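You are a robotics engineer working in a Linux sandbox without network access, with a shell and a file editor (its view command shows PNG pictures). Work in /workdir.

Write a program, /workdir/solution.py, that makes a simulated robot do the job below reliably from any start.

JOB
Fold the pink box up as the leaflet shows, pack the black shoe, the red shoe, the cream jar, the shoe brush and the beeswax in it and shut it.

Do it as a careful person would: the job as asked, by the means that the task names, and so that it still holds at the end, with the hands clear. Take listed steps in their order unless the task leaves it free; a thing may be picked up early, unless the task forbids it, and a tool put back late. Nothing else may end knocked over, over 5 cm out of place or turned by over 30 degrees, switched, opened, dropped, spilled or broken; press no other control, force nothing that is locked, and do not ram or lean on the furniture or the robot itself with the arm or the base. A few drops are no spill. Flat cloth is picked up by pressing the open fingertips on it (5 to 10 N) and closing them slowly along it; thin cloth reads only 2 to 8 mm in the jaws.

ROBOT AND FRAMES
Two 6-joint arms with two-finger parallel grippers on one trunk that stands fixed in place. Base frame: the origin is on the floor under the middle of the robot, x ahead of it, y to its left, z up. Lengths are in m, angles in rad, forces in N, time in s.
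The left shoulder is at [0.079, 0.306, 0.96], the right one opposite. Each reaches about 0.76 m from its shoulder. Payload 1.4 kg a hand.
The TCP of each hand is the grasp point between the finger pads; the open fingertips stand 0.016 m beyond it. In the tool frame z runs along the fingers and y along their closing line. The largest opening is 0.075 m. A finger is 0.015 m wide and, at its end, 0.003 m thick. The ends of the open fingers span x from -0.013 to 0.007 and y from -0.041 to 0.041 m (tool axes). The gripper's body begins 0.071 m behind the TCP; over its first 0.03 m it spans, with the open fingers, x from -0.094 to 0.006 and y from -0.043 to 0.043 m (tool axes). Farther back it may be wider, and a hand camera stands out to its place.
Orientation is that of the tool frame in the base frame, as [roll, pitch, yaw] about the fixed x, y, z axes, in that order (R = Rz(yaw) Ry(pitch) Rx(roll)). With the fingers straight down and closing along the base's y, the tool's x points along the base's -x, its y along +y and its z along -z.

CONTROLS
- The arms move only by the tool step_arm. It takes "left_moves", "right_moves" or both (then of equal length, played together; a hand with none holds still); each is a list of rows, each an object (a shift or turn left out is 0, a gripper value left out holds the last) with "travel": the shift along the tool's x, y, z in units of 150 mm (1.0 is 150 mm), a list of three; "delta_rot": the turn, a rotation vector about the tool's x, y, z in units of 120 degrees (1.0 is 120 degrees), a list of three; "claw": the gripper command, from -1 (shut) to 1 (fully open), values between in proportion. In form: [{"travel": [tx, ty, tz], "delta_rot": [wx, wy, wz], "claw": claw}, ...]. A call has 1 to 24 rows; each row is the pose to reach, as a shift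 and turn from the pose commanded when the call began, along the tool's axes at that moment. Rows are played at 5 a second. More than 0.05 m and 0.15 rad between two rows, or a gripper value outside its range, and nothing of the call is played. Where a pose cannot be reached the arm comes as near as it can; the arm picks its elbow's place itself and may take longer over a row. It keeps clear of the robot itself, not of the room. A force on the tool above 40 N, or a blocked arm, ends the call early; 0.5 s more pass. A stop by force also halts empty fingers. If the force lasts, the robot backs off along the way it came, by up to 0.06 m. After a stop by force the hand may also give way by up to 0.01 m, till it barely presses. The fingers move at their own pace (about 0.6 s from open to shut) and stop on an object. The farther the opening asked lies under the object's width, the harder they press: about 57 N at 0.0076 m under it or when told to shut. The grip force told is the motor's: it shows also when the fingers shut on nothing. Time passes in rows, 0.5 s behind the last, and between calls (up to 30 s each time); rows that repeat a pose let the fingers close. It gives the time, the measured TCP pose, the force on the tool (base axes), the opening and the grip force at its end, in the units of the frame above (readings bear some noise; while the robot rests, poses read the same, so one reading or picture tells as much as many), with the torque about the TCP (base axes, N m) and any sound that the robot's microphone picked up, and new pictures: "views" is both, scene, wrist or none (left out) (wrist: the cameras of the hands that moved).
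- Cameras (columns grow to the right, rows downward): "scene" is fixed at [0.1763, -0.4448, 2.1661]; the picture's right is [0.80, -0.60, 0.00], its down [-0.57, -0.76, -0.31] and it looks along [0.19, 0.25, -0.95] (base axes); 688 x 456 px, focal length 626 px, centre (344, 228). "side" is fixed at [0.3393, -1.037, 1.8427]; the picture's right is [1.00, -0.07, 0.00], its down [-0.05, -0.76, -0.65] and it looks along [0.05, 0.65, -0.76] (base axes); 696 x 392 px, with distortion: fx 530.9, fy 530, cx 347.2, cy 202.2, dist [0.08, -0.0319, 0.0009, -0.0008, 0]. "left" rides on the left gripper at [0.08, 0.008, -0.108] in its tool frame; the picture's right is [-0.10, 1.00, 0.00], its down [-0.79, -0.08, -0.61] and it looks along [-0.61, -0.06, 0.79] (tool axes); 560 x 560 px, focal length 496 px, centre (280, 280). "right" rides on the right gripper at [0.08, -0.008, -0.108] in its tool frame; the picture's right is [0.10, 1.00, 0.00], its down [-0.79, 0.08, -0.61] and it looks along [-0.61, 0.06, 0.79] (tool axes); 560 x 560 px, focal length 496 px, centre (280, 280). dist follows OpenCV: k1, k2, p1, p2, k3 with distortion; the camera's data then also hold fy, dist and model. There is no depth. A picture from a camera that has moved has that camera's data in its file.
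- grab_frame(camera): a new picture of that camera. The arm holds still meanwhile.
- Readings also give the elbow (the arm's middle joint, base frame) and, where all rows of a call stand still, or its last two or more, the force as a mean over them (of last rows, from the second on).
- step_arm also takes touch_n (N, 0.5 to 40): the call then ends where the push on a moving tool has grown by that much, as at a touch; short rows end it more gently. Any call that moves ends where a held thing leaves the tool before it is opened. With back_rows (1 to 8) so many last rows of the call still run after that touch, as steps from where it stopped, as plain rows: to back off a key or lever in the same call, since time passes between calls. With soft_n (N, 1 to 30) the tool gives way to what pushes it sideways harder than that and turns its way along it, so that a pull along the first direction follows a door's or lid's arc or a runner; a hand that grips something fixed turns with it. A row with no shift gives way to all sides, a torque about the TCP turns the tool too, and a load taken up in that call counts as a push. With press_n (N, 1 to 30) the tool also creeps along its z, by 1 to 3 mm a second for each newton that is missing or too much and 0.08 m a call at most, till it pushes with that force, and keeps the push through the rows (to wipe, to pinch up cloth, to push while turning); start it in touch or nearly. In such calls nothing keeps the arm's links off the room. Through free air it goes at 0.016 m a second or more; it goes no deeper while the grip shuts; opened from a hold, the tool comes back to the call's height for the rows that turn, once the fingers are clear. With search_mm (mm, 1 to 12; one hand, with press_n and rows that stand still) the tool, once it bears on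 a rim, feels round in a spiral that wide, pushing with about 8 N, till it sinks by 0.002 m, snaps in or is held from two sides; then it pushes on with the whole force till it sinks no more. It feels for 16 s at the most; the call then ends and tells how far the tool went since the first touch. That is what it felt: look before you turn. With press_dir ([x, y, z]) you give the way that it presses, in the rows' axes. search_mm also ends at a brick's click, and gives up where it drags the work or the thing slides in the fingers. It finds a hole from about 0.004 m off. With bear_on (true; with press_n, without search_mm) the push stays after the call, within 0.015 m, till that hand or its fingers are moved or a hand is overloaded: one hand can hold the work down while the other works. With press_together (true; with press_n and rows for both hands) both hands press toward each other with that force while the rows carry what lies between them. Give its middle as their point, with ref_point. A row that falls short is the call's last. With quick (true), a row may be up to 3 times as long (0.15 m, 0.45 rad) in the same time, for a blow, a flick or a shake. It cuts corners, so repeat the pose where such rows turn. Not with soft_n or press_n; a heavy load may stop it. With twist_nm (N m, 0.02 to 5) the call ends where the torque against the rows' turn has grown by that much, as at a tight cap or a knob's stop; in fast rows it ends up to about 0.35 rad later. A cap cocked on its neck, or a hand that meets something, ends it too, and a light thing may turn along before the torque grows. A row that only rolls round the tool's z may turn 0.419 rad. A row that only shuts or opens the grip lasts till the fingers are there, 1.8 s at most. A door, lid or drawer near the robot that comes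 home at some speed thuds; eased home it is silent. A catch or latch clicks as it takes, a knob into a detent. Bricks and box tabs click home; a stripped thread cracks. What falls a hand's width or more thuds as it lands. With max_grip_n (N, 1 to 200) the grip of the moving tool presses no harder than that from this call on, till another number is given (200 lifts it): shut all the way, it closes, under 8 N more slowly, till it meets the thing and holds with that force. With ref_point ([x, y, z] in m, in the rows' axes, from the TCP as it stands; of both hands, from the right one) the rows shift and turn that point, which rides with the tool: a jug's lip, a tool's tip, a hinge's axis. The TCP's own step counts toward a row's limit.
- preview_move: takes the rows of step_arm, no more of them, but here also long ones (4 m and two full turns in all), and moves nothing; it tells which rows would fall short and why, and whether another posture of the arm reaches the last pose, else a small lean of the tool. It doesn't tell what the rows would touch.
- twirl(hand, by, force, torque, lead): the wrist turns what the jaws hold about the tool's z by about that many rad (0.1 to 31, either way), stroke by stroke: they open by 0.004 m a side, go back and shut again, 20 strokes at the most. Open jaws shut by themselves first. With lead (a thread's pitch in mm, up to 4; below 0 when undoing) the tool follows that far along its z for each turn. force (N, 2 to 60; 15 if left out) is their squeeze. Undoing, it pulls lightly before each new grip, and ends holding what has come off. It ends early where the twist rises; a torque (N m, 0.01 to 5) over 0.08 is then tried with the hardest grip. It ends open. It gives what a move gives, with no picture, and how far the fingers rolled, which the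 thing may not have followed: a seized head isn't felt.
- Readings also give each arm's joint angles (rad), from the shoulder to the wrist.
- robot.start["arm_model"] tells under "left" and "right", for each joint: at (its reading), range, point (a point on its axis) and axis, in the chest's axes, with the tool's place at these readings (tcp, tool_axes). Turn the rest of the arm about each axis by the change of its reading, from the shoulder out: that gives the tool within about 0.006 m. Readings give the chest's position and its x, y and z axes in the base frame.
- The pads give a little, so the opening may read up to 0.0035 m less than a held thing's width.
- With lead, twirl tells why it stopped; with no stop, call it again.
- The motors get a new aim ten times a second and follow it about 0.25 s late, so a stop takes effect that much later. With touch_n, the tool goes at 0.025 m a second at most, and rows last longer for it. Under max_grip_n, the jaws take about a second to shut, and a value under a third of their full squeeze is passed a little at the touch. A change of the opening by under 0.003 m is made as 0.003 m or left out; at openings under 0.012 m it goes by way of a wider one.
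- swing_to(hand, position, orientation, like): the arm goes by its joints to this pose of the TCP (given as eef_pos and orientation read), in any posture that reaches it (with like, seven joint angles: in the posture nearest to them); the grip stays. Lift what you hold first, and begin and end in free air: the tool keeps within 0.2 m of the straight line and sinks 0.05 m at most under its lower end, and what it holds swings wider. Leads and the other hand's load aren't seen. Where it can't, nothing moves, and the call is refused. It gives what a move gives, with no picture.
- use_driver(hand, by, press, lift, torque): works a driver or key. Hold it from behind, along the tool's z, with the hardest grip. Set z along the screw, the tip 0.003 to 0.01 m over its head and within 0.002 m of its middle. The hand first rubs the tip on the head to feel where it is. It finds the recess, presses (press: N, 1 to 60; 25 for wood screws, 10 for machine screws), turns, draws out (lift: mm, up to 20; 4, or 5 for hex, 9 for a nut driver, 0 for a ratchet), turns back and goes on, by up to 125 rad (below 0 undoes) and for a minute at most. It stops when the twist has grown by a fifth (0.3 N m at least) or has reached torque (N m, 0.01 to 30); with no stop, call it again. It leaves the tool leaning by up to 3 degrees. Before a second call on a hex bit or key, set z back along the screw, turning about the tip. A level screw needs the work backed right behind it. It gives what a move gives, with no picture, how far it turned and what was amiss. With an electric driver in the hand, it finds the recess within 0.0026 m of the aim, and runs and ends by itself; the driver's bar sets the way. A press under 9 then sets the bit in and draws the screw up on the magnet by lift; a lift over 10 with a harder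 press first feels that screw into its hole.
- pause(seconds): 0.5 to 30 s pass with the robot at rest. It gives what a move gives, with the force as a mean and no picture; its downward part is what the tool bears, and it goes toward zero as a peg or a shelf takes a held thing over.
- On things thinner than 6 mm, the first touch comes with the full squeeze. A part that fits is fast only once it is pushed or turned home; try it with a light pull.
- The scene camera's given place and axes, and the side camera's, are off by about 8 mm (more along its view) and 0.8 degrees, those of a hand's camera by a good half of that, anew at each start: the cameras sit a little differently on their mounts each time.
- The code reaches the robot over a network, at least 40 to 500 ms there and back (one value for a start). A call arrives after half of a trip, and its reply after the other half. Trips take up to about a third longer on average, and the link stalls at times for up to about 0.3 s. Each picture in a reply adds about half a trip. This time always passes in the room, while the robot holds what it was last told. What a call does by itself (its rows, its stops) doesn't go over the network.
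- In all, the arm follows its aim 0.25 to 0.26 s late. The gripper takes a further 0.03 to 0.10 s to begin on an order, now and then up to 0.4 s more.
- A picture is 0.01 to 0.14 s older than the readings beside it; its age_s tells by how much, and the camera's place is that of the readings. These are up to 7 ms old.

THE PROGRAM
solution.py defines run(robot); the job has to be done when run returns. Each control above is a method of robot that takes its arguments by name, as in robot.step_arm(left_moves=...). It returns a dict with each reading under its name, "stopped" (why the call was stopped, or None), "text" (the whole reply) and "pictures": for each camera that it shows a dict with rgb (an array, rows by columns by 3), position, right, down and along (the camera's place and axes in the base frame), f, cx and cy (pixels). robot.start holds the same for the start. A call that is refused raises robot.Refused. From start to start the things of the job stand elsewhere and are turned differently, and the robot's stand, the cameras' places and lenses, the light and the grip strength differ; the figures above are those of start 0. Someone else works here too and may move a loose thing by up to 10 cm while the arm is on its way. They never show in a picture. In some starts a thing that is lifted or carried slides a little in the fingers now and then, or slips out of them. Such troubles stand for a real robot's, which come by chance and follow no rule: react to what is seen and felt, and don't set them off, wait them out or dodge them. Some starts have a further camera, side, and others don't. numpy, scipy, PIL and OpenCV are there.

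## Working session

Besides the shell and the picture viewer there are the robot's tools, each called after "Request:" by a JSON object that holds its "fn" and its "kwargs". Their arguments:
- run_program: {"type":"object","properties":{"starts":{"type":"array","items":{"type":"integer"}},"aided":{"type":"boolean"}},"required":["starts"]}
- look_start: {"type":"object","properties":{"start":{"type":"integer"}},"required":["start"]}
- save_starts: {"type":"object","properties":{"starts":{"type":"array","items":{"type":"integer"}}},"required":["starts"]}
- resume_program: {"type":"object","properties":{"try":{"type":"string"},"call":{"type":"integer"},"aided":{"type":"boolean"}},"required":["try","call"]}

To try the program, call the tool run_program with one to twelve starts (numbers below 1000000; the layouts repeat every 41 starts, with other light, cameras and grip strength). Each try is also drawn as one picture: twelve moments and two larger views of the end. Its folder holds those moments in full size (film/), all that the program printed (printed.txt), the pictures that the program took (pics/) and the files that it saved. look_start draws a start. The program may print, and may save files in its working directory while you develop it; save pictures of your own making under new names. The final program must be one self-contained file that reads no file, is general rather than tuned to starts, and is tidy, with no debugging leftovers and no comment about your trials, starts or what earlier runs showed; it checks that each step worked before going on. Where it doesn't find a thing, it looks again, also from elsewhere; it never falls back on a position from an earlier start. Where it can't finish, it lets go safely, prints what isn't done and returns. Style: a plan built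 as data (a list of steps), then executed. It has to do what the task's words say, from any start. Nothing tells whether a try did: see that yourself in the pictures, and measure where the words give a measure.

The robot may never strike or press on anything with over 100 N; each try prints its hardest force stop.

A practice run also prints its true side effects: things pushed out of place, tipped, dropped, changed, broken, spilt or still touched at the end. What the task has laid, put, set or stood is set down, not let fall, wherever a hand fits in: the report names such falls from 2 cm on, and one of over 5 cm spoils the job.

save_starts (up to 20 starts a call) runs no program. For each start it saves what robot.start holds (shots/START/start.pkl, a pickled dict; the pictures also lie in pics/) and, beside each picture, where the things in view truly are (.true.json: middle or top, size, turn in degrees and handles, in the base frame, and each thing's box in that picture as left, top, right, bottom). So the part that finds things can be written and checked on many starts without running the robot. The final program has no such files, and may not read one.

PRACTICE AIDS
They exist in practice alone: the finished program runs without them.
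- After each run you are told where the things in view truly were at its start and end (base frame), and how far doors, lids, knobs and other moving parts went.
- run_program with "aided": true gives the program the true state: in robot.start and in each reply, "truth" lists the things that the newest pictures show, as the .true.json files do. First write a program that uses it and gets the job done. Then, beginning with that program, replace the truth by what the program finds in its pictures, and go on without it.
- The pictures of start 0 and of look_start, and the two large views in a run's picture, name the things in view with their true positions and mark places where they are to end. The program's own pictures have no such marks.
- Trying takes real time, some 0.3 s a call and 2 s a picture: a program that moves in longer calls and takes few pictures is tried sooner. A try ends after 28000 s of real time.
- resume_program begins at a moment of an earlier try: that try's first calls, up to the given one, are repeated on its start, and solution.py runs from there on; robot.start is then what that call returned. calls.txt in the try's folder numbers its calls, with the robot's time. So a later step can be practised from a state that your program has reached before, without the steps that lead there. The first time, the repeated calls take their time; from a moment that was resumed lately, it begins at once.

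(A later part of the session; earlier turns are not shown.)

```bash
cd /workdir && ls && cat lib0.py lib1.py && cat e1.py && cat mk.sh mont.py dry.py
```

```text
__pycache__
dry.py
e1.py
e2.py
e3.py
g0.py
k0.py
k1.py
lib0.py
lib1.py
log.pkl
mk.sh
mont.py
pics
runs
shots
solution.py
start0
tab.py
tab2.py
v
import numpy as np, cv2, time, json
from scipy.spatial.transform import Rotation as Rot
np.set_printoptions(precision=4, suppress=True, linewidth=200)
def rpy(o): return Rot.from_euler('xyz', o).as_matrix()
def torpy(R): return Rot.from_matrix(R).as_euler('xyz').tolist()
def Rz(a): return Rot.from_euler('z', a, degrees=True).as_matrix()
def Ry(a): return Rot.from_euler('y', a, degrees=True).as_matrix()
def Rx(a): return Rot.from_euler('x', a, degrees=True).as_matrix()
DOWN = np.diag([-1., 1, -1])
BASE = {'left': np.array([0.06, 0.3, 0.96]), 'right': np.array([0.06, -0.3, 0.96])}
SIGN = {'left': -1, 'right': 1}
LO = np.array([-2.583, -1.536, 0, 0.035, -1.536, 0.035, -2.059]); HI = np.array([3.019, 2.059, 0, 3.054, 1.536, 3.107, 2.059])
def _r(axis, a):
    c, s = np.cos(a), np.sin(a)
    return np.array({'x': [[1,0,0],[0,c,-s],[0,s,c]], 'y': [[c,0,s],[0,1,0],[-s,0,c]], 'z': [[c,-s,0],[s,c,0],[0,0,1]]}[axis])
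TOOL0 = np.array([[0, 0, 1.], [0, 1, 0], [-1, 0, 0]])
def fk(hand, q, links=False):
    s = SIGN[hand]
    R = _r('z', s*q[0]); sh = BASE[hand] + R@[0.02, 0, 0]
    R = R@_r('y', q[1]); el = sh + R@[0, 0, 0.264]
    R = R@_r('y', q[3]-np.pi/2); w1 = el + R@[0.245, 0, 0.06]
    R = R@_r('y', q[4]); w2 = w1 + R@[0.074, 0, 0]
    R = R@_r('z', -s*(q[5]-np.pi/2))@_r('x', s*q[6])@TOOL0
    p = w2 + R@[0.044, 0, 0.1664]
    return (p, R, [sh, el, w1, w2]) if links else (p, R)
def ik(hand, p, R):
    """joint angles and margin (rad; <0 unreachable)"""
    s = SIGN[hand]
    w2 = np.asarray(p) - R@[0.044, 0, 0.1664] - BASE[hand]
    a = np.arctan2(w2[1], w2[0]); Rp = _r('z', -a)@R@TOOL0.T
    z = Rp[:, 0]; yaw = np.arcsin(np.clip(z[1], -1, 1)); pitch = np.arctan2(-z[2], z[0])
    M = (_r('y', pitch)@_r('z', yaw)).T@Rp; roll = np.arctan2(M[2, 1], M[1, 1])
    u = np.hypot(w2[0], w2[1]) - 0.02 - 0.074*np.cos(pitch); v = w2[2] + 0.074*np.sin(pitch)
    d = np.hypot(u, v); l1, l2 = 0.264, np.hypot(0.245, 0.06)
    c = (d*d - l1*l1 - l2*l2)/(2*l1*l2); bend = np.arccos(np.clip(c, -1, 1))
    q2 = np.arctan2(u, v) - np.arctan2(l2*np.sin(bend), l1 + l2*np.cos(bend))
    q4 = bend + np.arctan2(0.06, 0.245)
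    q = np.array([s*a, q2, 0, q4, pitch - q2 - q4 + np.pi/2, np.pi/2 - s*yaw, s*roll])
    m = np.delete(np.minimum(q-LO, HI-q), 2).min()
    return q, min(m, (l1 + l2 - d)*10)
JI = [0, 1, 3, 4, 5, 6]
def jac(hand, q):
    p, R = fk(hand, q); J = np.zeros((6, 6))
    for k, j in enumerate(JI):
        d = np.array(q, float); d[j] += 1e-6; p2, R2 = fk(hand, d)
        J[:3, k] = (p2-p)/1e-6; J[3:, k] = Rot.from_matrix(R2@R.T).as_rotvec()/1e-6
    return J
STIFF = np.array([80, 80, 80, 10, 10, 10.])
def loaded(hand, p, R, F, at):
    """command pose for TCP pose p,R while tool point `at` exerts force F"""
    q = ik(hand, p, R)[0]; F = np.array(F, float)
    q[JI] += jac(hand, q).T@np.r_[F, np.cross(R@at, F)]/STIFF
    return fk(hand, q)
HANDS = ('left', 'right')
SHORT = {'pink box '+k: v for k, v in {'left side':'SL','right side':'SR','left front ear':'FL','right front ear':'FR','left back ear':'BL','right back ear':'BR','front wall':'FW','wall top':'WT','inner wall':'IW','back wall':'BW','lid':'LID','left lid wing':'WL','right lid wing':'WR','lid flap':'FLAP'}.items()}
def slerp(R0, R1, t): return R0@Rot.from_rotvec(Rot.from_matrix(R0.T@R1).as_rotvec()*t).as_matrix()
def ang(R0, R1): return np.linalg.norm(Rot.from_matrix(R0.T@R1).as_rotvec())
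def tool(z, y):
    z = np.array(z, float); z /= np.linalg.norm(z); y = np.array(y, float); y -= z*(y@z); y /= np.linalg.norm(y)
    return np.c_[np.cross(y, z), y, z]
class Bot:
    def __init__(s, robot):
        s.robot = robot; s.T = {}; s.pics = {}; s.take(robot.start)
        s.cmd = {h: s.pose(h) for h in HANDS}; s.claw = {h: s.r[h+'_finger_gap']/0.0375-1 for h in HANDS}
    def take(s, r):
        if 'left_eef_pos' in r: s.r = r
        s.pics.update(r.get('pictures') or {})
        s.seen = [t['name'] for t in r.get('truth') or []]
        for t in r.get('truth') or []: s.T[t['name']] = t
        return r
    def pose(s, h): return np.array(s.r[h+'_eef_pos']), rpy(s.r[h+'_orientation'])
    def look(s, cam): s.take(s.robot.grab_frame(camera=cam)); return s.pics[cam]
    def boxframe(s):
        b = s.T['pink box inside']; return np.array([b['top'][0], b['top'][1], 0.74]), Rz(b['yaw'])
    def show(s, tag='', hs=HANDS):
        o, B = s.boxframe(); out = '%-10s t%.0f' % (tag, s.r['time'])
        for h in hs:
            p, R = s.pose(h); tip = B.T@(p+R[:, 2]*0.016-o)*1000
            out += ' | %s tip %s err %s F %s g%.1f' % (h[0], np.round(tip, 1), np.round(B.T@(p-s.cmd[h][0])*1000, 1), np.round(B.T@s.r[h+'_ft_force'], 0), s.r[h+'_finger_gap']*1000)
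        b = s.T['pink box']
        out += ' | box %s %.0f t%s ' % (np.round(b['centre'], 3), b['yaw'], b['tilt']) + ' '.join('%s%.0f' % (v, s.T[k]['now']) for k, v in SHORT.items() if k in s.seen and abs(s.T[k]['now']) > 0.5)
        print(' '.join(out.split()), s.r['stopped'] or '', s.r.get('sound', ''))
    def swing(s, h, p, R):
        q, m = ik(h, p, R)
        if m < 0: print('unreachable', h, p, q, m)
        s.take(s.robot.swing_to(hand=h, position=list(map(float, p)), orientation=torpy(R), like=q.tolist())); s.cmd[h] = (np.array(p, float), R)
    def play(s, paths, **kw):
        n = max(len(v) for v in paths.values())
        paths = {h: v+[v[-1]]*(n-len(v)) for h, v in paths.items()}
        for i in range(0, n, 24):
            a = {}
            for h, v in paths.items():
                p0, R0 = s.cmd[h]
                a[h+'_moves'] = [dict(travel=(R0.T@(p-p0)/0.15).tolist(), delta_rot=(Rot.from_matrix(R0.T@R).as_rotvec()/np.radians(120)).tolist(), claw=float(np.clip(c, -1, 1))) for p, R, c in v[i:i+24]]
            r = s.take(s.robot.step_arm(**a, **kw))
            for h, v in paths.items():
                p, R, c = v[i:i+24][-1]; s.cmd[h] = (p, R); s.claw[h] = c
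                if r['stopped'] or 'press_n' in kw: s.cmd[h] = s.pose(h)
            if r['stopped']: break
        return r
    def path(s, h, way, step=0.02, turn=0.12):
        p0, R0 = s.cmd[h]; c0 = s.claw[h]; rows = []
        for w in way:
            p, R, c = (list(w)+[None, None])[:3]
            p = p0 if p is None else np.array(p, float); R = R0 if R is None else R; c = c0 if c is None else c
            q, m = ik(h, p, R)
            if m < 0: print('unreachable', h, p, q, m)
            n = max(1, int(np.ceil(max(np.linalg.norm(p-p0)/step, ang(R0, R)/turn)-1e-6)))
            rows += [(p0+(p-p0)*k/n, slerp(R0, R, k/n), c0+(c-c0)*k/n) for k in range(1, n+1)]
            p0, R0, c0 = p, R, c
        return rows
    def go(s, h, *way, step=0.02, turn=0.12, **kw): return s.play({h: s.path(h, way, step, turn)}, **kw)
    def by(s, h, d, **kw): return s.go(h, (s.cmd[h][0]+np.array(d),), **kw)
LOG = []
_play = Bot.play
def _p(s, paths, **kw):
    r = _play(s, paths, **kw)
    for h in paths:
        LOG.append(dict(h=h, qc=ik(h, *s.cmd[h])[0], q=np.array(r[h+'_joint angles']), F=r[h+'_ft_force'], M=r[h+'_wrist_torque'], stop=r['stopped']))
    import pickle; pickle.dump(LOG, open('log.pkl', 'wb'))
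    return r
Bot.play = _p
_take = Bot.take
def _t(s, r):
    for l in r['text'].split('\n'):
        if not l.startswith(('left_', 'right_', 'time', 'chest', 'taken', 'left joints allow', 'right joints allow')) and l.strip(): print('  !!', l[:260])
    return _take(s, r)
Bot.take = _t
def run(robot):
    b=Bot(robot); o,B=b.boxframe()
    def mk(h,R,pt):
        pt=np.array(pt)
        def at(x,y,z,F=(0,0,0)):
            o,B=b.boxframe(); return loaded(h,o+B@np.array([x,y,z])/1000-R@pt,R,B@F,pt)
        def tip():
            o,B=b.boxframe(); p,R_=b.pose(h); return B.T@(p+R_@pt-o)*1000
        return at,tip
    L,tl=mk('left',Rz(-35)@Ry(-25)@DOWN,[0,0,0.016])
    b.swing('left',*L(40,-20,120)); 
    b.go('left',L(40,-20,25),L(40,-20,5)); b.go('left',L(40,-20,5,(0,0,-22)),step=0.008); b.show('hold',['left'])
    for tilt,N in ((8,8),):
        at,tip=mk('right',B@Ry(-tilt)@Rz(90)@DOWN,[0,0.0375,0.016]); y=-25
        def show(): t=tip(); print('(%.1f %.1f|%.0f %.0f|%.1f)'%(t[0],t[2],*(B.T@b.r['right_ft_force'])[::2],b.T['pink box left side']['now']),end=' ')
        print('\n',tilt,N)
        b.swing('right',*at(-170,y,70)); b.go('right',at(-170,y,25))
        b.look('scene')
        b.go('right',at(-166,y,2,(0,0,-2)),step=0.006); show(); z0=tip()[2]
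        b.go('right',at(-160,y,z0,(3,0,-3)),step=0.004); show()
        b.go('right',at(-158,y,z0,(N,0,-3)),step=0.004); show(); x0=tip()[0]
        for z in (0,3,6,9,12,15,18,21,24):
            b.go('right',at(x0+41-np.sqrt(41**2-z*z),y,z0+z,(N*min(1,12/(z+.1)),0,0)),step=0.02); show()
            if tip()[0]>x0+25: break
    b.look('right')
    if b.T['pink box left side']['now']<10: return
    print()
    b.go('right',at(-175,y,z0+20),step=0.005); show()
    b.go('right',at(-175,y,z0+4),step=0.005)
    b.go('right',at(-150,y,z0+6),step=0.005); show()
    for x,z in ((-135,22),(-123,26),(-110,28),(-98,28),(-90,22)):
        print(); b.go('right',at(x,y,z0+z,(2,0,0)),step=0.005); show()
        b.go('right',at(-160,y,z0+22),step=0.01); show()
    b.look('right')
    for i in range(2): b.take(robot.pause(seconds=15)); show()
    print(); b.go('right',at(-110,y,z0+28),at(-95,y,z0+22),at(-88,y,z0+5,(0,0,-3)),step=0.005); show()
    b.look('right')
    b.go('right',at(-110,y,z0+28),at(-160,y,z0+28),step=0.01); show()
    for i in range(2): b.take(robot.pause(seconds=15)); show()
    b.look('right')
#!/bin/bash
cd /workdir; cat lib0.py lib1.py "$@" > solution.py; python3 -m py_compile solution.py
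import sys,cv2,glob,numpy as np,os
os.path.exists("/workdir/v/a.png") and os.remove("/workdir/v/a.png")
# mont.py run cols size pattern...
run=sorted(glob.glob(f'/workdir/runs/*{sys.argv[1]}*'))[-1] if sys.argv[1]!='last' else sorted(glob.glob('/workdir/runs/*'))[-1]
cols=int(sys.argv[2]); w=int(sys.argv[3]); fs=[]
for p in sys.argv[4:]:
    sl=slice(None)
    if '@' in p: p,x=p.split('@'); sl=eval('np.s_['+x+']')
    g=sorted(glob.glob(run+'/'+p))[sl]; fs+=g if isinstance(g,list) else [g]
I=[]
for f in fs:
    i=cv2.imread(f)
    if f.endswith(('left.png','right.png')): i=i[::-1,::-1]
    i=cv2.resize(i,(w,int(i.shape[0]*w/i.shape[1])),interpolation=cv2.INTER_AREA if w<i.shape[1] else cv2.INTER_CUBIC).copy()
    cv2.putText(i,os.path.basename(f)[:-4],(3,14),0,0.5,(0,255,255),1); I.append(i)
rows=[]
for k in range(0,len(I),cols):
    r=I[k:k+cols]; h=max(i.shape[0] for i in r)
    r=np.hstack([np.pad(i,((0,h-i.shape[0]),(0,0),(0,0))) for i in r]); rows.append(np.pad(r,((0,0),(0,cols*w-r.shape[1]),(0,0))))
cv2.imwrite('/workdir/v/a.png',np.vstack(rows)); print(run,len(I))
import sys,pickle,json,glob,runpy,io,contextlib,numpy as np
from lib0 import *
class R:
    class Refused(Exception): pass
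    def __init__(s,n):
        s.start=pickle.load(open(f'/workdir/shots/{n}/start.pkl','rb')); T={}
        for f in glob.glob(f'/workdir/shots/{n}/pics/*.true.json'):
            for t in json.load(open(f))['things']: T[t['name']]=t
        s.start['truth']=list(T.values()); s.r=dict(s.start); s.n=0
    def chk(s,h,p,R_):
        q,m=ik(h,p,R_)
        if m<0.03: print('DRY call',s.n,h,p,q,round(m,2),file=sys.stderr)
        s.r[h+'_eef_pos']=list(p); s.r[h+'_orientation']=torpy(R_); s.r[h+'_joint angles']=list(q)
    def swing_to(s,hand,position,orientation,like=None): s.n+=1; s.chk(hand,position,rpy(orientation)); return dict(s.r)
    def grab_frame(s,camera): s.n+=1; return dict(s.r)
    def pause(s,seconds): s.n+=1; return dict(s.r)
    def step_arm(s,**k):
        s.n+=1
        for h in ('left','right'):
            if h+'_moves' in k:
                p,R_=np.array(s.r[h+'_eef_pos']),rpy(s.r[h+'_orientation']); w=k[h+'_moves'][-1]
                s.chk(h,p+R_@w['travel']*0.15,R_@Rot.from_rotvec(np.array(w['delta_rot'])*np.radians(120)).as_matrix()); s.r[h+'_finger_gap']=(w['claw']+1)*0.0375
        return dict(s.r)
with contextlib.redirect_stdout(io.StringIO()): r=R(int(sys.argv[1])); runpy.run_path('/workdir/solution.py')['run'](r)
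print('dry ok',r.n)
```

View /workdir/start0/pics/000_scene.png

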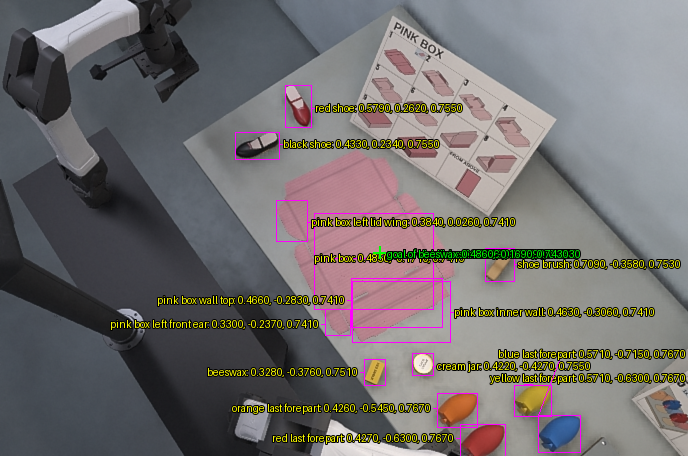

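```bash
cd /workdir && python3 tab.py | head -45; ls runs | tail -5
```

```text
0 [0.485, -0.171, 0.741] [0.243, 0.138, 0.003] -10.0 | 0.43, 0.23,  76 | 0.58, 0.26, 170 | 0.42,-0.43,  22 | 0.71,-0.36, -76 | 0.33,-0.38,-150 True
1 [0.344, -0.223, 0.741] [0.243, 0.138, 0.003] 8.0 | 0.41, 0.19, -87 | 0.22, 0.23,  99 | 0.22,-0.45,-135 | 0.49,-0.51,  10 | 0.47,-0.41,  65 True
2 [0.415, -0.175, 0.741] [0.243, 0.138, 0.003] 7.0 | 0.51, 0.17, -90 | 0.38, 0.26,-102 | 0.50,-0.53, 102 | 0.51,-0.43,-108 | 0.28,-0.38,  -7 True
3 [0.441, -0.044, 0.741] [0.243, 0.138, 0.003] 5.0 | 0.67, 0.23,-164 | 0.50, 0.29,-121 | 0.45,-0.28,-104 | 0.58,-0.28,-113 | 0.68,-0.28, 173 True
4 [0.318, -0.143, 0.741] [0.243, 0.138, 0.003] -171.0 | 0.45, 0.13, 124 | 0.41, 0.24,-104 | 0.51,-0.24,  85 | 0.27,-0.49,  12 | 0.53,-0.42,  84 True
5 [0.401, -0.195, 0.741] [0.243, 0.138, 0.003] -4.0 | 0.31, 0.24, 152 | 0.56, 0.19,  60 | 0.31,-0.44,  -3 | 0.40,-0.38, 107 | 0.50,-0.44, -26 True
6 [0.483, -0.178, 0.741] [0.243, 0.138, 0.003] 7.0 | 0.41, 0.16, 143 | 0.59, 0.22,-122 | 0.66,-0.38,  91 | 0.43,-0.53, -74 | 0.41,-0.41,  18 True
7 [0.485, -0.169, 0.741] [0.243, 0.138, 0.003] 12.0 | 0.36, 0.21, -85 | 0.58, 0.21, 178 | 0.44,-0.40, 103 | 0.62,-0.45, -61 | 0.52,-0.38,  82 True
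8 [0.448, -0.113, 0.741] [0.243, 0.138, 0.003] -9.0 | 0.33, 0.24, 161 | 0.48, 0.31,  16 | 0.58,-0.39, 127 | 0.34,-0.32,  19 | 0.32,-0.42,  46 True
9 [0.335, -0.152, 0.741] [0.243, 0.138, 0.003] -16.0 | 0.22, 0.21,  11 | 0.36, 0.23, -77 | 0.24,-0.36,  52 | 0.33,-0.41,-164 | 0.48,-0.36,  32 True
10 [0.417, -0.117, 0.741] [0.243, 0.138, 0.003] 5.0 | 0.45, 0.21,-152 | 0.31, 0.24,  97 | 0.31,-0.41,  86 | 0.64,-0.33, 178 | 0.44,-0.35, 115 True
11 [0.522, -0.094, 0.741] [0.243, 0.138, 0.003] -23.0 | 0.39, 0.22, 162 | 0.48, 0.27,  19 | 0.56,-0.35, 175 | 0.57,-0.45, -92 | 0.36,-0.32,  11 True
12 [0.392, -0.116, 0.741] [0.243, 0.138, 0.003] 4.0 | 0.41, 0.24,  -4 | 0.23, 0.30,-171 | 0.29,-0.34,  31 | 0.55,-0.45,-171 | 0.34,-0.43,  28 True
13 [0.389, -0.031, 0.741] [0.243, 0.138, 0.003] 83.0 | 0.30, 0.19, -98 | 0.49, 0.29, -88 | 0.28,-0.30, 167 | 0.38,-0.29, -69 | 0.47,-0.32, -65 True
14 [0.391, -0.106, 0.741] [0.243, 0.138, 0.003] 4.0 | 0.53, 0.27, 134 | 0.28, 0.29,-101 | 0.23,-0.39,  39 | 0.59,-0.31, 122 | 0.39,-0.38,-120 True
15 [0.396, -0.103, 0.741] [0.243, 0.138, 0.003] -149.0 | 0.38, 0.14,  95 | 0.36, 0.26, -63 | 0.30,-0.38,-127 | 0.51,-0.51, 149 | 0.52,-0.40, -89 True
16 [0.421, -0.085, 0.741] [0.243, 0.138, 0.003] 17.0 | 0.29, 0.26, 176 | 0.42, 0.36, 116 | 0.43,-0.48, -19 | 0.57,-0.27,   6 | 0.26,-0.34,  12 True
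17 [0.39, -0.256, 0.741] [0.243, 0.138, 0.003] 11.0 | 0.50, 0.13,-153 | 0.39, 0.20,  -6 | 0.53,-0.48,  -1 | 0.47,-0.58,-150 | 0.40,-0.48, -14 True
18 [0.369, -0.078, 0.741] [0.243, 0.138, 0.003] -2.0 | 0.47, 0.29,  96 | 0.31, 0.34, -48 | 0.20,-0.37,  26 | 0.52,-0.32,-135 | 0.43,-0.29,-139 True
19 [0.426, -0.145, 0.741] [0.243, 0.138, 0.003] -11.0 | 0.42, 0.21,   8 | 0.53, 0.27, -63 | 0.51,-0.40,  36 | 0.39,-0.48,-104 | 0.37,-0.40,  -7 True
20 [0.448, -0.174, 0.741] [0.243, 0.138, 0.003] -6.0 | 0.48, 0.17,-109 | 0.34, 0.17,-178 | 0.62,-0.48,-115 | 0.49,-0.41,  83 | 0.38,-0.44, 172 True
21 [0.353, -0.163, 0.741] [0.243, 0.138, 0.003] -4.0 | 0.45, 0.18, 130 | 0.20, 0.19,  11 | 0.24,-0.39, 174 | 0.51,-0.41, 174 | 0.35,-0.46,-112 True
22 [0.398, -0.135, 0.741] [0.243, 0.138, 0.003] -166.0 | 0.52, 0.18,-105 | 0.35, 0.16, 172 | 0.48,-0.50,-161 | 0.26,-0.57, -62 | 0.36,-0.46,-105 True
23 [0.451, -0.095, 0.741] [0.243, 0.138, 0.003] -165.0 | 0.66, 0.18, 130 | 0.48, 0.31, -88 | 0.46,-0.45,   6 | 0.36,-0.48, -88 | 0.63,-0.46, 169 True
24 [0.445, -0.074, 0.741] [0.243, 0.138, 0.003] -174.0 | 0.45, 0.19, -78 | 0.46, 0.29,  83 | 0.52,-0.47, 154 | 0.35,-0.42, 158 | 0.53,-0.40, -64 True
25 [0.5, -0.138, 0.741] [0.243, 0.138, 0.003] 19.0 | 0.67, 0.20, 169 | 0.52, 0.20,-129 | 0.43,-0.52, -52 | 0.52,-0.35, -73 | 0.35,-0.41, 138 True
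26 [0.431, -0.202, 0.741] [0.243, 0.138, 0.003] 0.0 | 0.50, 0.21,-141 | 0.34, 0.23, -57 | 0.33,-0.50, 146 | 0.48,-0.50,-110 | 0.30,-0.43,-176 True
27 [0.433, -0.149, 0.741] [0.243, 0.138, 0.003] 2.0 | 0.55, 0.25, -51 | 0.39, 0.25, -85 | 0.40,-0.38,-114 | 0.56,-0.38, -95 | 0.30,-0.34, -36 True
28 [0.451, 0.001, 0.741] [0.243, 0.138, 0.003] 12.0 | 0.40, 0.32, -54 | 0.47, 0.41, -92 | 0.39,-0.27, 145 | 0.57,-0.37,-126 | 0.29,-0.17, 124 True
29 [0.478, -0.185, 0.741] [0.243, 0.138, 0.003] 10.0 | 0.41, 0.19,  68 | 0.62, 0.14,-114 | 0.46,-0.47,-132 | 0.55,-0.41,-149 | 0.35,-0.45, 110 True
30 [0.382, -0.055, 0.741] [0.243, 0.138, 0.003] 33.0 | 0.36, 0.27, -76 | 0.37, 0.35,  87 | 0.28,-0.39, -85 | 0.54,-0.29, -81 | 0.46,-0.44,  40 True
31 [0.344, -0.134, 0.741] [0.243, 0.138, 0.003] 12.0 | 0.32, 0.21,  32 | 0.34, 0.31, -91 | 0.21,-0.38, 161 | 0.32,-0.36,-176 | 0.25,-0.45, 172 True
32 [0.353, -0.015, 0.741] [0.243, 0.138, 0.003] 163.0 | 0.44, 0.24, -12 | 0.29, 0.24, 169 | 0.41,-0.45,-159 | 0.57,-0.41,  -4 | 0.34,-0.35,  -8 True
33 [0.447, -0.043, 0.741] [0.243, 0.138, 0.003] 13.0 | 0.56, 0.32,-141 | 0.46, 0.33, 173 | 0.32,-0.30, 114 | 0.54,-0.43, 179 | 0.48,-0.34, 172 True
34 [0.398, 0.01, 0.741] [0.243, 0.138, 0.003] 166.0 | 0.28, 0.26, -22 | 0.43, 0.25, -53 | 0.29,-0.43, -13 | 0.39,-0.45,-150 | 0.30,-0.35,  57 True
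35 [0.413, -0.13, 0.741] [0.243, 0.138, 0.003] 33.0 | 0.50, 0.17,  94 | 0.32, 0.20, -72 | 0.41,-0.41,  26 | 0.26,-0.41,-117 | 0.54,-0.44,  47 True
36 [0.362, -0.087, 0.741] [0.243, 0.138, 0.003] -24.0 | 0.29, 0.22,  88 | 0.28, 0.31,-113 | 0.34,-0.34,  71 | 0.40,-0.40,  84 | 0.47,-0.32, 147 True
37 [0.335, -0.161, 0.741] [0.243, 0.138, 0.003] 8.0 | 0.36, 0.24, -62 | 0.19, 0.17,   6 | 0.44,-0.37,-124 | 0.44,-0.52, -83 | 0.24,-0.41,-137 True
38 [0.474, -0.204, 0.741] [0.243, 0.138, 0.003] 1.0 | 0.52, 0.17,-112 | 0.58, 0.29, -69 | 0.38,-0.47, -64 | 0.69,-0.39,-152 | 0.57,-0.41,-172 True
39 [0.409, -0.137, 0.741] [0.243, 0.138, 0.003] 31.0 | 0.34, 0.24, 102 | 0.39, 0.32, -93 | 0.30,-0.41, 113 | 0.51,-0.44, 166 | 0.27,-0.34,  -4 True
40 [0.511, 0.016, 0.741] [0.243, 0.138, 0.003] -161.0 | 0.37, 0.32, -90 | 0.56, 0.38, -63 | 0.45,-0.30,  -7 | 0.35,-0.24,-147 | 0.59,-0.35, 137 True
41 [0.485, -0.171, 0.741] [0.243, 0.138, 0.003] -10.0 | 0.43, 0.23,  76 | 0.58, 0.26, 170 | 0.42,-0.43,  22 | 0.71,-0.36, -76 | 0.33,-0.38,-150 True
42 [0.344, -0.223, 0.741] [0.243, 0.138, 0.003] 8.0 | 0.41, 0.19, -87 | 0.22, 0.23,  99 | 0.22,-0.45,-135 | 0.49,-0.51,  10 | 0.47,-0.41,  65 True
43 [0.415, -0.175, 0.741] [0.243, 0.138, 0.003] 7.0 | 0.51, 0.17, -90 | 0.38, 0.26,-102 | 0.50,-0.53, 102 | 0.51,-0.43,-108 | 0.28,-0.38,  -7 True
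44 [0.441, -0.044, 0.741] [0.243, 0.138, 0.003] 5.0 | 0.67, 0.23,-164 | 0.50, 0.29,-121 | 0.45,-0.28,-104 | 0.58,-0.28,-113 | 0.68,-0.28, 173 True
017_start33
018_start33
019_start33
020_start33
021_start33Exception ignored on flushing sys.stdout:
BrokenPipeError: [Errno 32] Broken pipe
```

```bash
cd /workdir && cat > e4.py <<'EOF'
def run(robot):
    b=Bot(robot); o,B=b.boxframe(); h='right'
    g=0.056; cl=lambda g:g/0.0375-1
    pin=np.array([0,g/2,0.016])   # inner fingertip (tool +y -> box -x)
    def Rt(t): return B@Ry(-t)@Rz(90)@DOWN   # t>0 raises the outer (+x) finger
    def at(x,z,t,F=(0,0,0),pt=pin,y=0,c=None):
        R=Rt(t); p,R=loaded(h,o+B@np.array([x,y,z])/1000-R@pt,R,B@F,pt); return p,R,c
    def show(tag):
        p,R=b.pose(h); g=b.r[h+'_finger_gap']; ti=B.T@(p+R@[0,g/2,0.016]-o)*1000; to=B.T@(p+R@[0,-g/2,0.016]-o)*1000
        y=B.T@R[:,1]; t=np.degrees(np.arctan2(-y[2],-y[0])); s=b.T['pink box right side']
        print('%s in %.1f %.1f out %.1f %.1f t%.1f g%.1f G%.0f F%s M%.2f SR%.1f box %s'%(tag,ti[0],ti[2],to[0],to[2],t,g*1000,b.r[h+'_grasp_force'],np.round(B.T@b.r[h+'_ft_force']),(B.T@b.r[h+'_wrist_torque'])[1],s['now'],b.T['pink box']['centre'][:2]),b.r['stopped'] or '')
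        return t,ti
    b.swing(h,*at(114,80,0)[:2])
    b.go(h,at(114,25,-9,c=cl(g))); show('a')
    b.look('right')
    b.go(h,at(114,8,-9,(0,0,-16),pt=pin),step=0.008); show('p')
    for t in (-7,-5,-3,-1,1,3,5,7,9):
        b.go(h,at(114,3,t,(0,0,-16)),step=0.008); show('t%d'%t)
    for t in (7,5,3,1,-1,-3,-5,-7):
        b.go(h,at(114,3,t,(0,0,-16)),step=0.008); show('t%d'%t)
    b.look('right')
EOF
./mk.sh e4.py; python3 dry.py 21
```

```text
Traceback (most recent call last):
  File "/workdir/dry.py", line 24, in <module>
    with contextlib.redirect_stdout(io.StringIO()): r=R(int(sys.argv[1])); runpy.run_path('/workdir/solution.py')['run'](r)
                                                                           ~~~~~~~~~~~~~~~~~~~~~~~~~~~~~~~~~~~~~~~~~~~~~^^^
  File "/workdir/solution.py", line 142, in run
    b.go(h,at(114,25,-9,c=cl(g))); show('a')
                                   ~~~~^^^^^
  File "/workdir/solution.py", line 138, in show
    y=B.T@R[:,1]; t=np.degrees(np.arctan2(-y[2],-y[0])); s=b.T['pink box right side']
                                                           ~~~^^^^^^^^^^^^^^^^^^^^^^^
KeyError: 'pink box right side'
```

Request:
{"fn": "run_program", "kwargs": {"starts": [21], "aided": true}}

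```text
start 21: the program ran to its end; ended at 21 s after 22 calls; force stops 0; side effects: sample box is still touched; picture: runs/022_start21/film.png
truly, at the start (base frame, m): pink box middle [0.353, -0.163, 0.741], turned -4.0 degrees; black shoe middle [0.452, 0.184, 0.755], turned 130.0 degrees; pink box inside top [0.353, -0.161, 0.743], turned -4.0 degrees; red shoe middle [0.195, 0.19, 0.755], turned 11.0 degrees; cream jar middle [0.241, -0.394, 0.755], turned 174.0 degrees; shoe brush middle [0.505, -0.409, 0.753], turned 174.0 degrees; beeswax middle [0.355, -0.457, 0.751], turned -112.0 degrees; orange last forepart middle [0.276, -0.595, 0.767], turned -90.0 degrees; red last forepart middle [0.277, -0.68, 0.767], turned -90.0 degrees; pink box left lid wing middle [0.233, 0.023, 0.741], turned to 0.0 degrees (shut 90.0, open 0.0); pink box left back ear middle [0.218, -0.064, 0.741], turned to 0.0 degrees (shut 90.0, open 0.0); pink box lid middle [0.365, 0.011, 0.741], turned to -0.0 degrees (shut 90.0, open 0.0); pink box back wall middle [0.359, -0.073, 0.741], turned to -0.0 degrees (shut 90.0, open 0.0); green last forepart middle [0.276, -0.765, 0.767], turned -90.0 degrees; pink box lid flap middle [0.37, 0.091, 0.741], turned to 0.0 degrees (shut 90.0, open 0.0); pink box left side middle [0.211, -0.153, 0.741], turned to 0.0 degrees (shut 90.0, open 0.0)
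truly, at the end (base frame, m): pink box middle [0.354, -0.163, 0.741], turned -4.0 degrees; black shoe middle [0.452, 0.184, 0.755], turned 130.0 degrees; pink box inside top [0.354, -0.161, 0.743], turned -4.0 degrees; red shoe middle [0.195, 0.19, 0.755], turned 11.0 degrees; cream jar middle [0.241, -0.394, 0.755], turned 174.0 degrees; shoe brush middle [0.505, -0.409, 0.753], turned 174.0 degrees; beeswax middle [0.355, -0.457, 0.751], turned -112.0 degrees; pink box right side middle [0.495, -0.172, 0.742], turned to 0.1 degrees (shut 90.0, open 0.0); pink box right back ear middle [0.501, -0.083, 0.742], turned to 0.1 degrees (shut 90.0, open 0.0); pink box right front ear middle [0.489, -0.263, 0.742], turned to 0.0 degrees (shut 90.0, open 0.0); pink box back wall middle [0.359, -0.073, 0.741], turned to 0.0 degrees (shut 90.0, open 0.0); pink box front wall middle [0.348, -0.252, 0.742], turned to 0.0 degrees (shut 90.0, open 0.0); pink box right lid wing middle [0.497, 0.005, 0.741], turned to 0.0 degrees (shut 90.0, open 0.0); pink box wall top middle [0.346, -0.276, 0.742], turned to -0.0 degrees (shut 90.0, open 0.0); pink box inner wall middle [0.344, -0.299, 0.742], turned to -0.0 degrees (shut 90.0, open 0.0); leaflet middle [0.678, -0.064, 0.873], turned -76.0 degrees
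truly, parts that move: pink box left lid wing turns from 90 (shut) to 0 (open) degrees: 0 at the start, 0 to 0 on the way, 0 at the end; pink box left back ear turns from 90 (shut) to 0 (open) degrees: 0 at the start, 0 to 0 on the way, 0 at the end; pink box lid turns from 90 (shut) to 0 (open) degrees: -0 at the start, -0 to -0 on the way, -0 at the end; pink box back wall turns from 90 (shut) to 0 (open) degrees: -0 at the start, -0 to 0.1 on the way, 0 at the end; pink box lid flap turns from 90 (shut) to 0 (open) degrees: 0 at the start, 0 to 0 on the way, 0 at the end; pink box left side turns from 90 (shut) to 0 (open) degrees: 0 at the start, 0 to 0 on the way, 0 at the end; pink box right side turns from 90 (shut) to 0 (open) degrees: 0 at the start, 0 to 0.1 on the way, 0.1 at the end; pink box right back ear turns from 90 (shut) to 0 (open) degrees: 0 at the start, 0 to 0.1 on the way, 0.1 at the end
a in 113.7 26.5 out 168.8 18.2 t-8.6 g55.7 G0 F[-7. -3.  0.] M-0.03 SR0.0 box [0.353, -0.163] 
p in 117.9 5.0 out 172.6 -2.9 t-8.2 g55.2 G0 F[ 1.  1. 15.] M-0.38 SR0.0 box [0.353, -0.163] 
t-7 in 118.1 2.7 out 173.0 -3.3 t-6.2 g55.2 G0 F[ 2.  3. 15.] M-0.42 SR0.0 box [0.353, -0.163] 
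t-5 in 117.6 1.6 out 173.3 -2.7 t-4.5 g55.9 G1 F[ 3.  1. 16.] M0.48 SR0.1 box [0.353, -0.163] 
t-3 in 117.1 1.4 out 172.9 -1.2 t-2.7 g55.9 G0 F[ 3.  3. 15.] M0.53 SR0.1 box [0.353, -0.163] 
t-1 in 117.1 1.2 out 172.8 0.5 t-0.7 g55.7 G0 F[ 3.  2. 16.] M0.51 SR0.1 box [0.353, -0.163] 
t1 in 116.9 0.9 out 172.6 2.1 t1.2 g55.7 G0 F[ 2.  3. 16.] M0.48 SR0.1 box [0.353, -0.163] 
t3 in 116.6 0.9 out 172.2 4.1 t3.3 g55.7 G0 F[ 3.  2. 15.] M0.48 SR0.1 box [0.353, -0.163] 
t5 in 116.8 0.4 out 172.3 5.5 t5.2 g55.7 G0 F[ 2.  1. 15.] M0.43 SR0.1 box [0.353, -0.163] 
t7 in 117.2 0.4 out 172.1 7.3 t7.2 g55.4 G0 F[ 3.  2. 14.] M0.38 SR0.1 box [0.353, -0.163] 
t9 in 116.9 0.0 out 171.6 8.8 t9.1 g55.4 G0 F[ 2.  0. 16.] M0.43 SR0.1 box [0.353, -0.163] 
t7 in 117.2 -0.1 out 172.1 7.7 t8.1 g55.4 G0 F[-2. -1. 14.] M0.28 SR0.1 box [0.353, -0.163] 
t5 in 117.2 -0.0 out 172.7 5.6 t5.8 g55.7 G0 F[-2. -1. 14.] M0.28 SR0.1 box [0.353, -0.163] 
t3 in 117.1 0.2 out 172.7 4.1 t4.0 g55.7 G0 F[-2.  0. 14.] M0.31 SR0.1 box [0.353, -0.163] 
t1 in 117.3 0.4 out 173.0 2.6 t2.3 g55.7 G0 F[-3. -1. 15.] M0.30 SR0.1 box [0.353, -0.163] 
t-1 in 117.6 0.8 out 173.3 1.2 t0.3 g55.7 G0 F[-3. -0. 16.] M0.33 SR0.1 box [0.353, -0.163] 
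t-3 in 117.2 0.9 out 172.9 -0.7 t-1.6 g55.7 G0 F[-5. -1. 15.] M0.35 SR0.1 box [0.353, -0.163] 
t-5 in 117.2 1.1 out 173.0 -2.5 t-3.7 g55.9 G0 F[-3. -1. 15.] M0.34 SR0.1 box [0.353, -0.163] 
t-7 in 117.9 1.3 out 173.1 -4.0 t-5.5 g55.4 G0 F[-9. -3. 18.] M-0.42 SR0.1 box [0.353, -0.163]
```

```bash
cd /workdir && sed -i 's/    def take(s, r):/    def now(s, k): return next((s.T[n]["now"] for n, v in SHORT.items() if v == k and n in s.T), -99)\n    def take(s, r):/' lib1.py && cat > e4.py <<'EOF'
def run(robot):
    b=Bot(robot); o,B=b.boxframe(); h='right'
    cl=lambda g:g/37.5-1
    def Rt(t): return B@Ry(-t)@Rz(90)@DOWN   # t>0 raises the outer (+x) finger
    def at(x,z,t,g,F=(0,0,0),y=0,c=None):
        pt=np.array([0,g/2000,0.016])
        R=Rt(t); p,R=loaded(h,o+B@np.array([x,y,z])/1000-R@pt,R,B@F,pt); return p,R,cl(g if c is None else c)
    def show(tag):
        p,R=b.pose(h); g=b.r[h+'_finger_gap']; ti=B.T@(p+R@[0,g/2,0.016]-o)*1000; to=B.T@(p+R@[0,-g/2,0.016]-o)*1000
        y=B.T@R[:,1]; t=np.degrees(np.arctan2(-y[2],-y[0])); M=(B.T@b.r[h+'_wrist_torque'])[1]
        print('%s in %.1f %.1f out %.1f %.1f t%.1f g%.1f G%.0f F%s M%.2f SR%.1f box %s'%(tag,ti[0],ti[2],to[0],to[2],t,g*1000,b.r[h+'_grasp_force'],np.round(B.T@b.r[h+'_ft_force']),M,b.now('SR'),b.T['pink box']['centre'][:2]),b.r['stopped'] or '')
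        return t,ti,M
    P=(0,0,-18); X=111
    b.swing(h,*at(X,80,0,60)[:2])
    b.go(h,at(X,25,-9,54))
    b.go(h,at(X,6,-9,54,P),step=0.008); show('p')
    for t in np.arange(-7,5,1):
        b.go(h,at(X,3,t,54,P),step=0.008)
        if show('t%d'%t)[2]>0.15: break
    b.go(h,at(X,3,t,48,P,c=44),max_grip_n=8); b.go(h,at(X,3,t,48,P,c=44));show('sq')
    for d in (3,6,10,15,20,25):
        b.go(h,at(X,3,t+d,48,P,c=40)); show('d%d'%d)
    b.look('right')
    if b.now('SR')<10: return
    for g,d in ((36,25),(26,20),(16,12),(8,5)):
        b.go(h,at(X,3,t+d,g,P)); show('g%d'%g)
    b.look('right')
    b.go(h,at(X,3,t+5,30,P),at(X,3,t+5,50,P)); show('open')
    b.take(robot.pause(seconds=10)); show('10s')
    b.look('right')
EOF
./mk.sh e4.py; python3 dry.py 21
```

```text
dry ok 24
```

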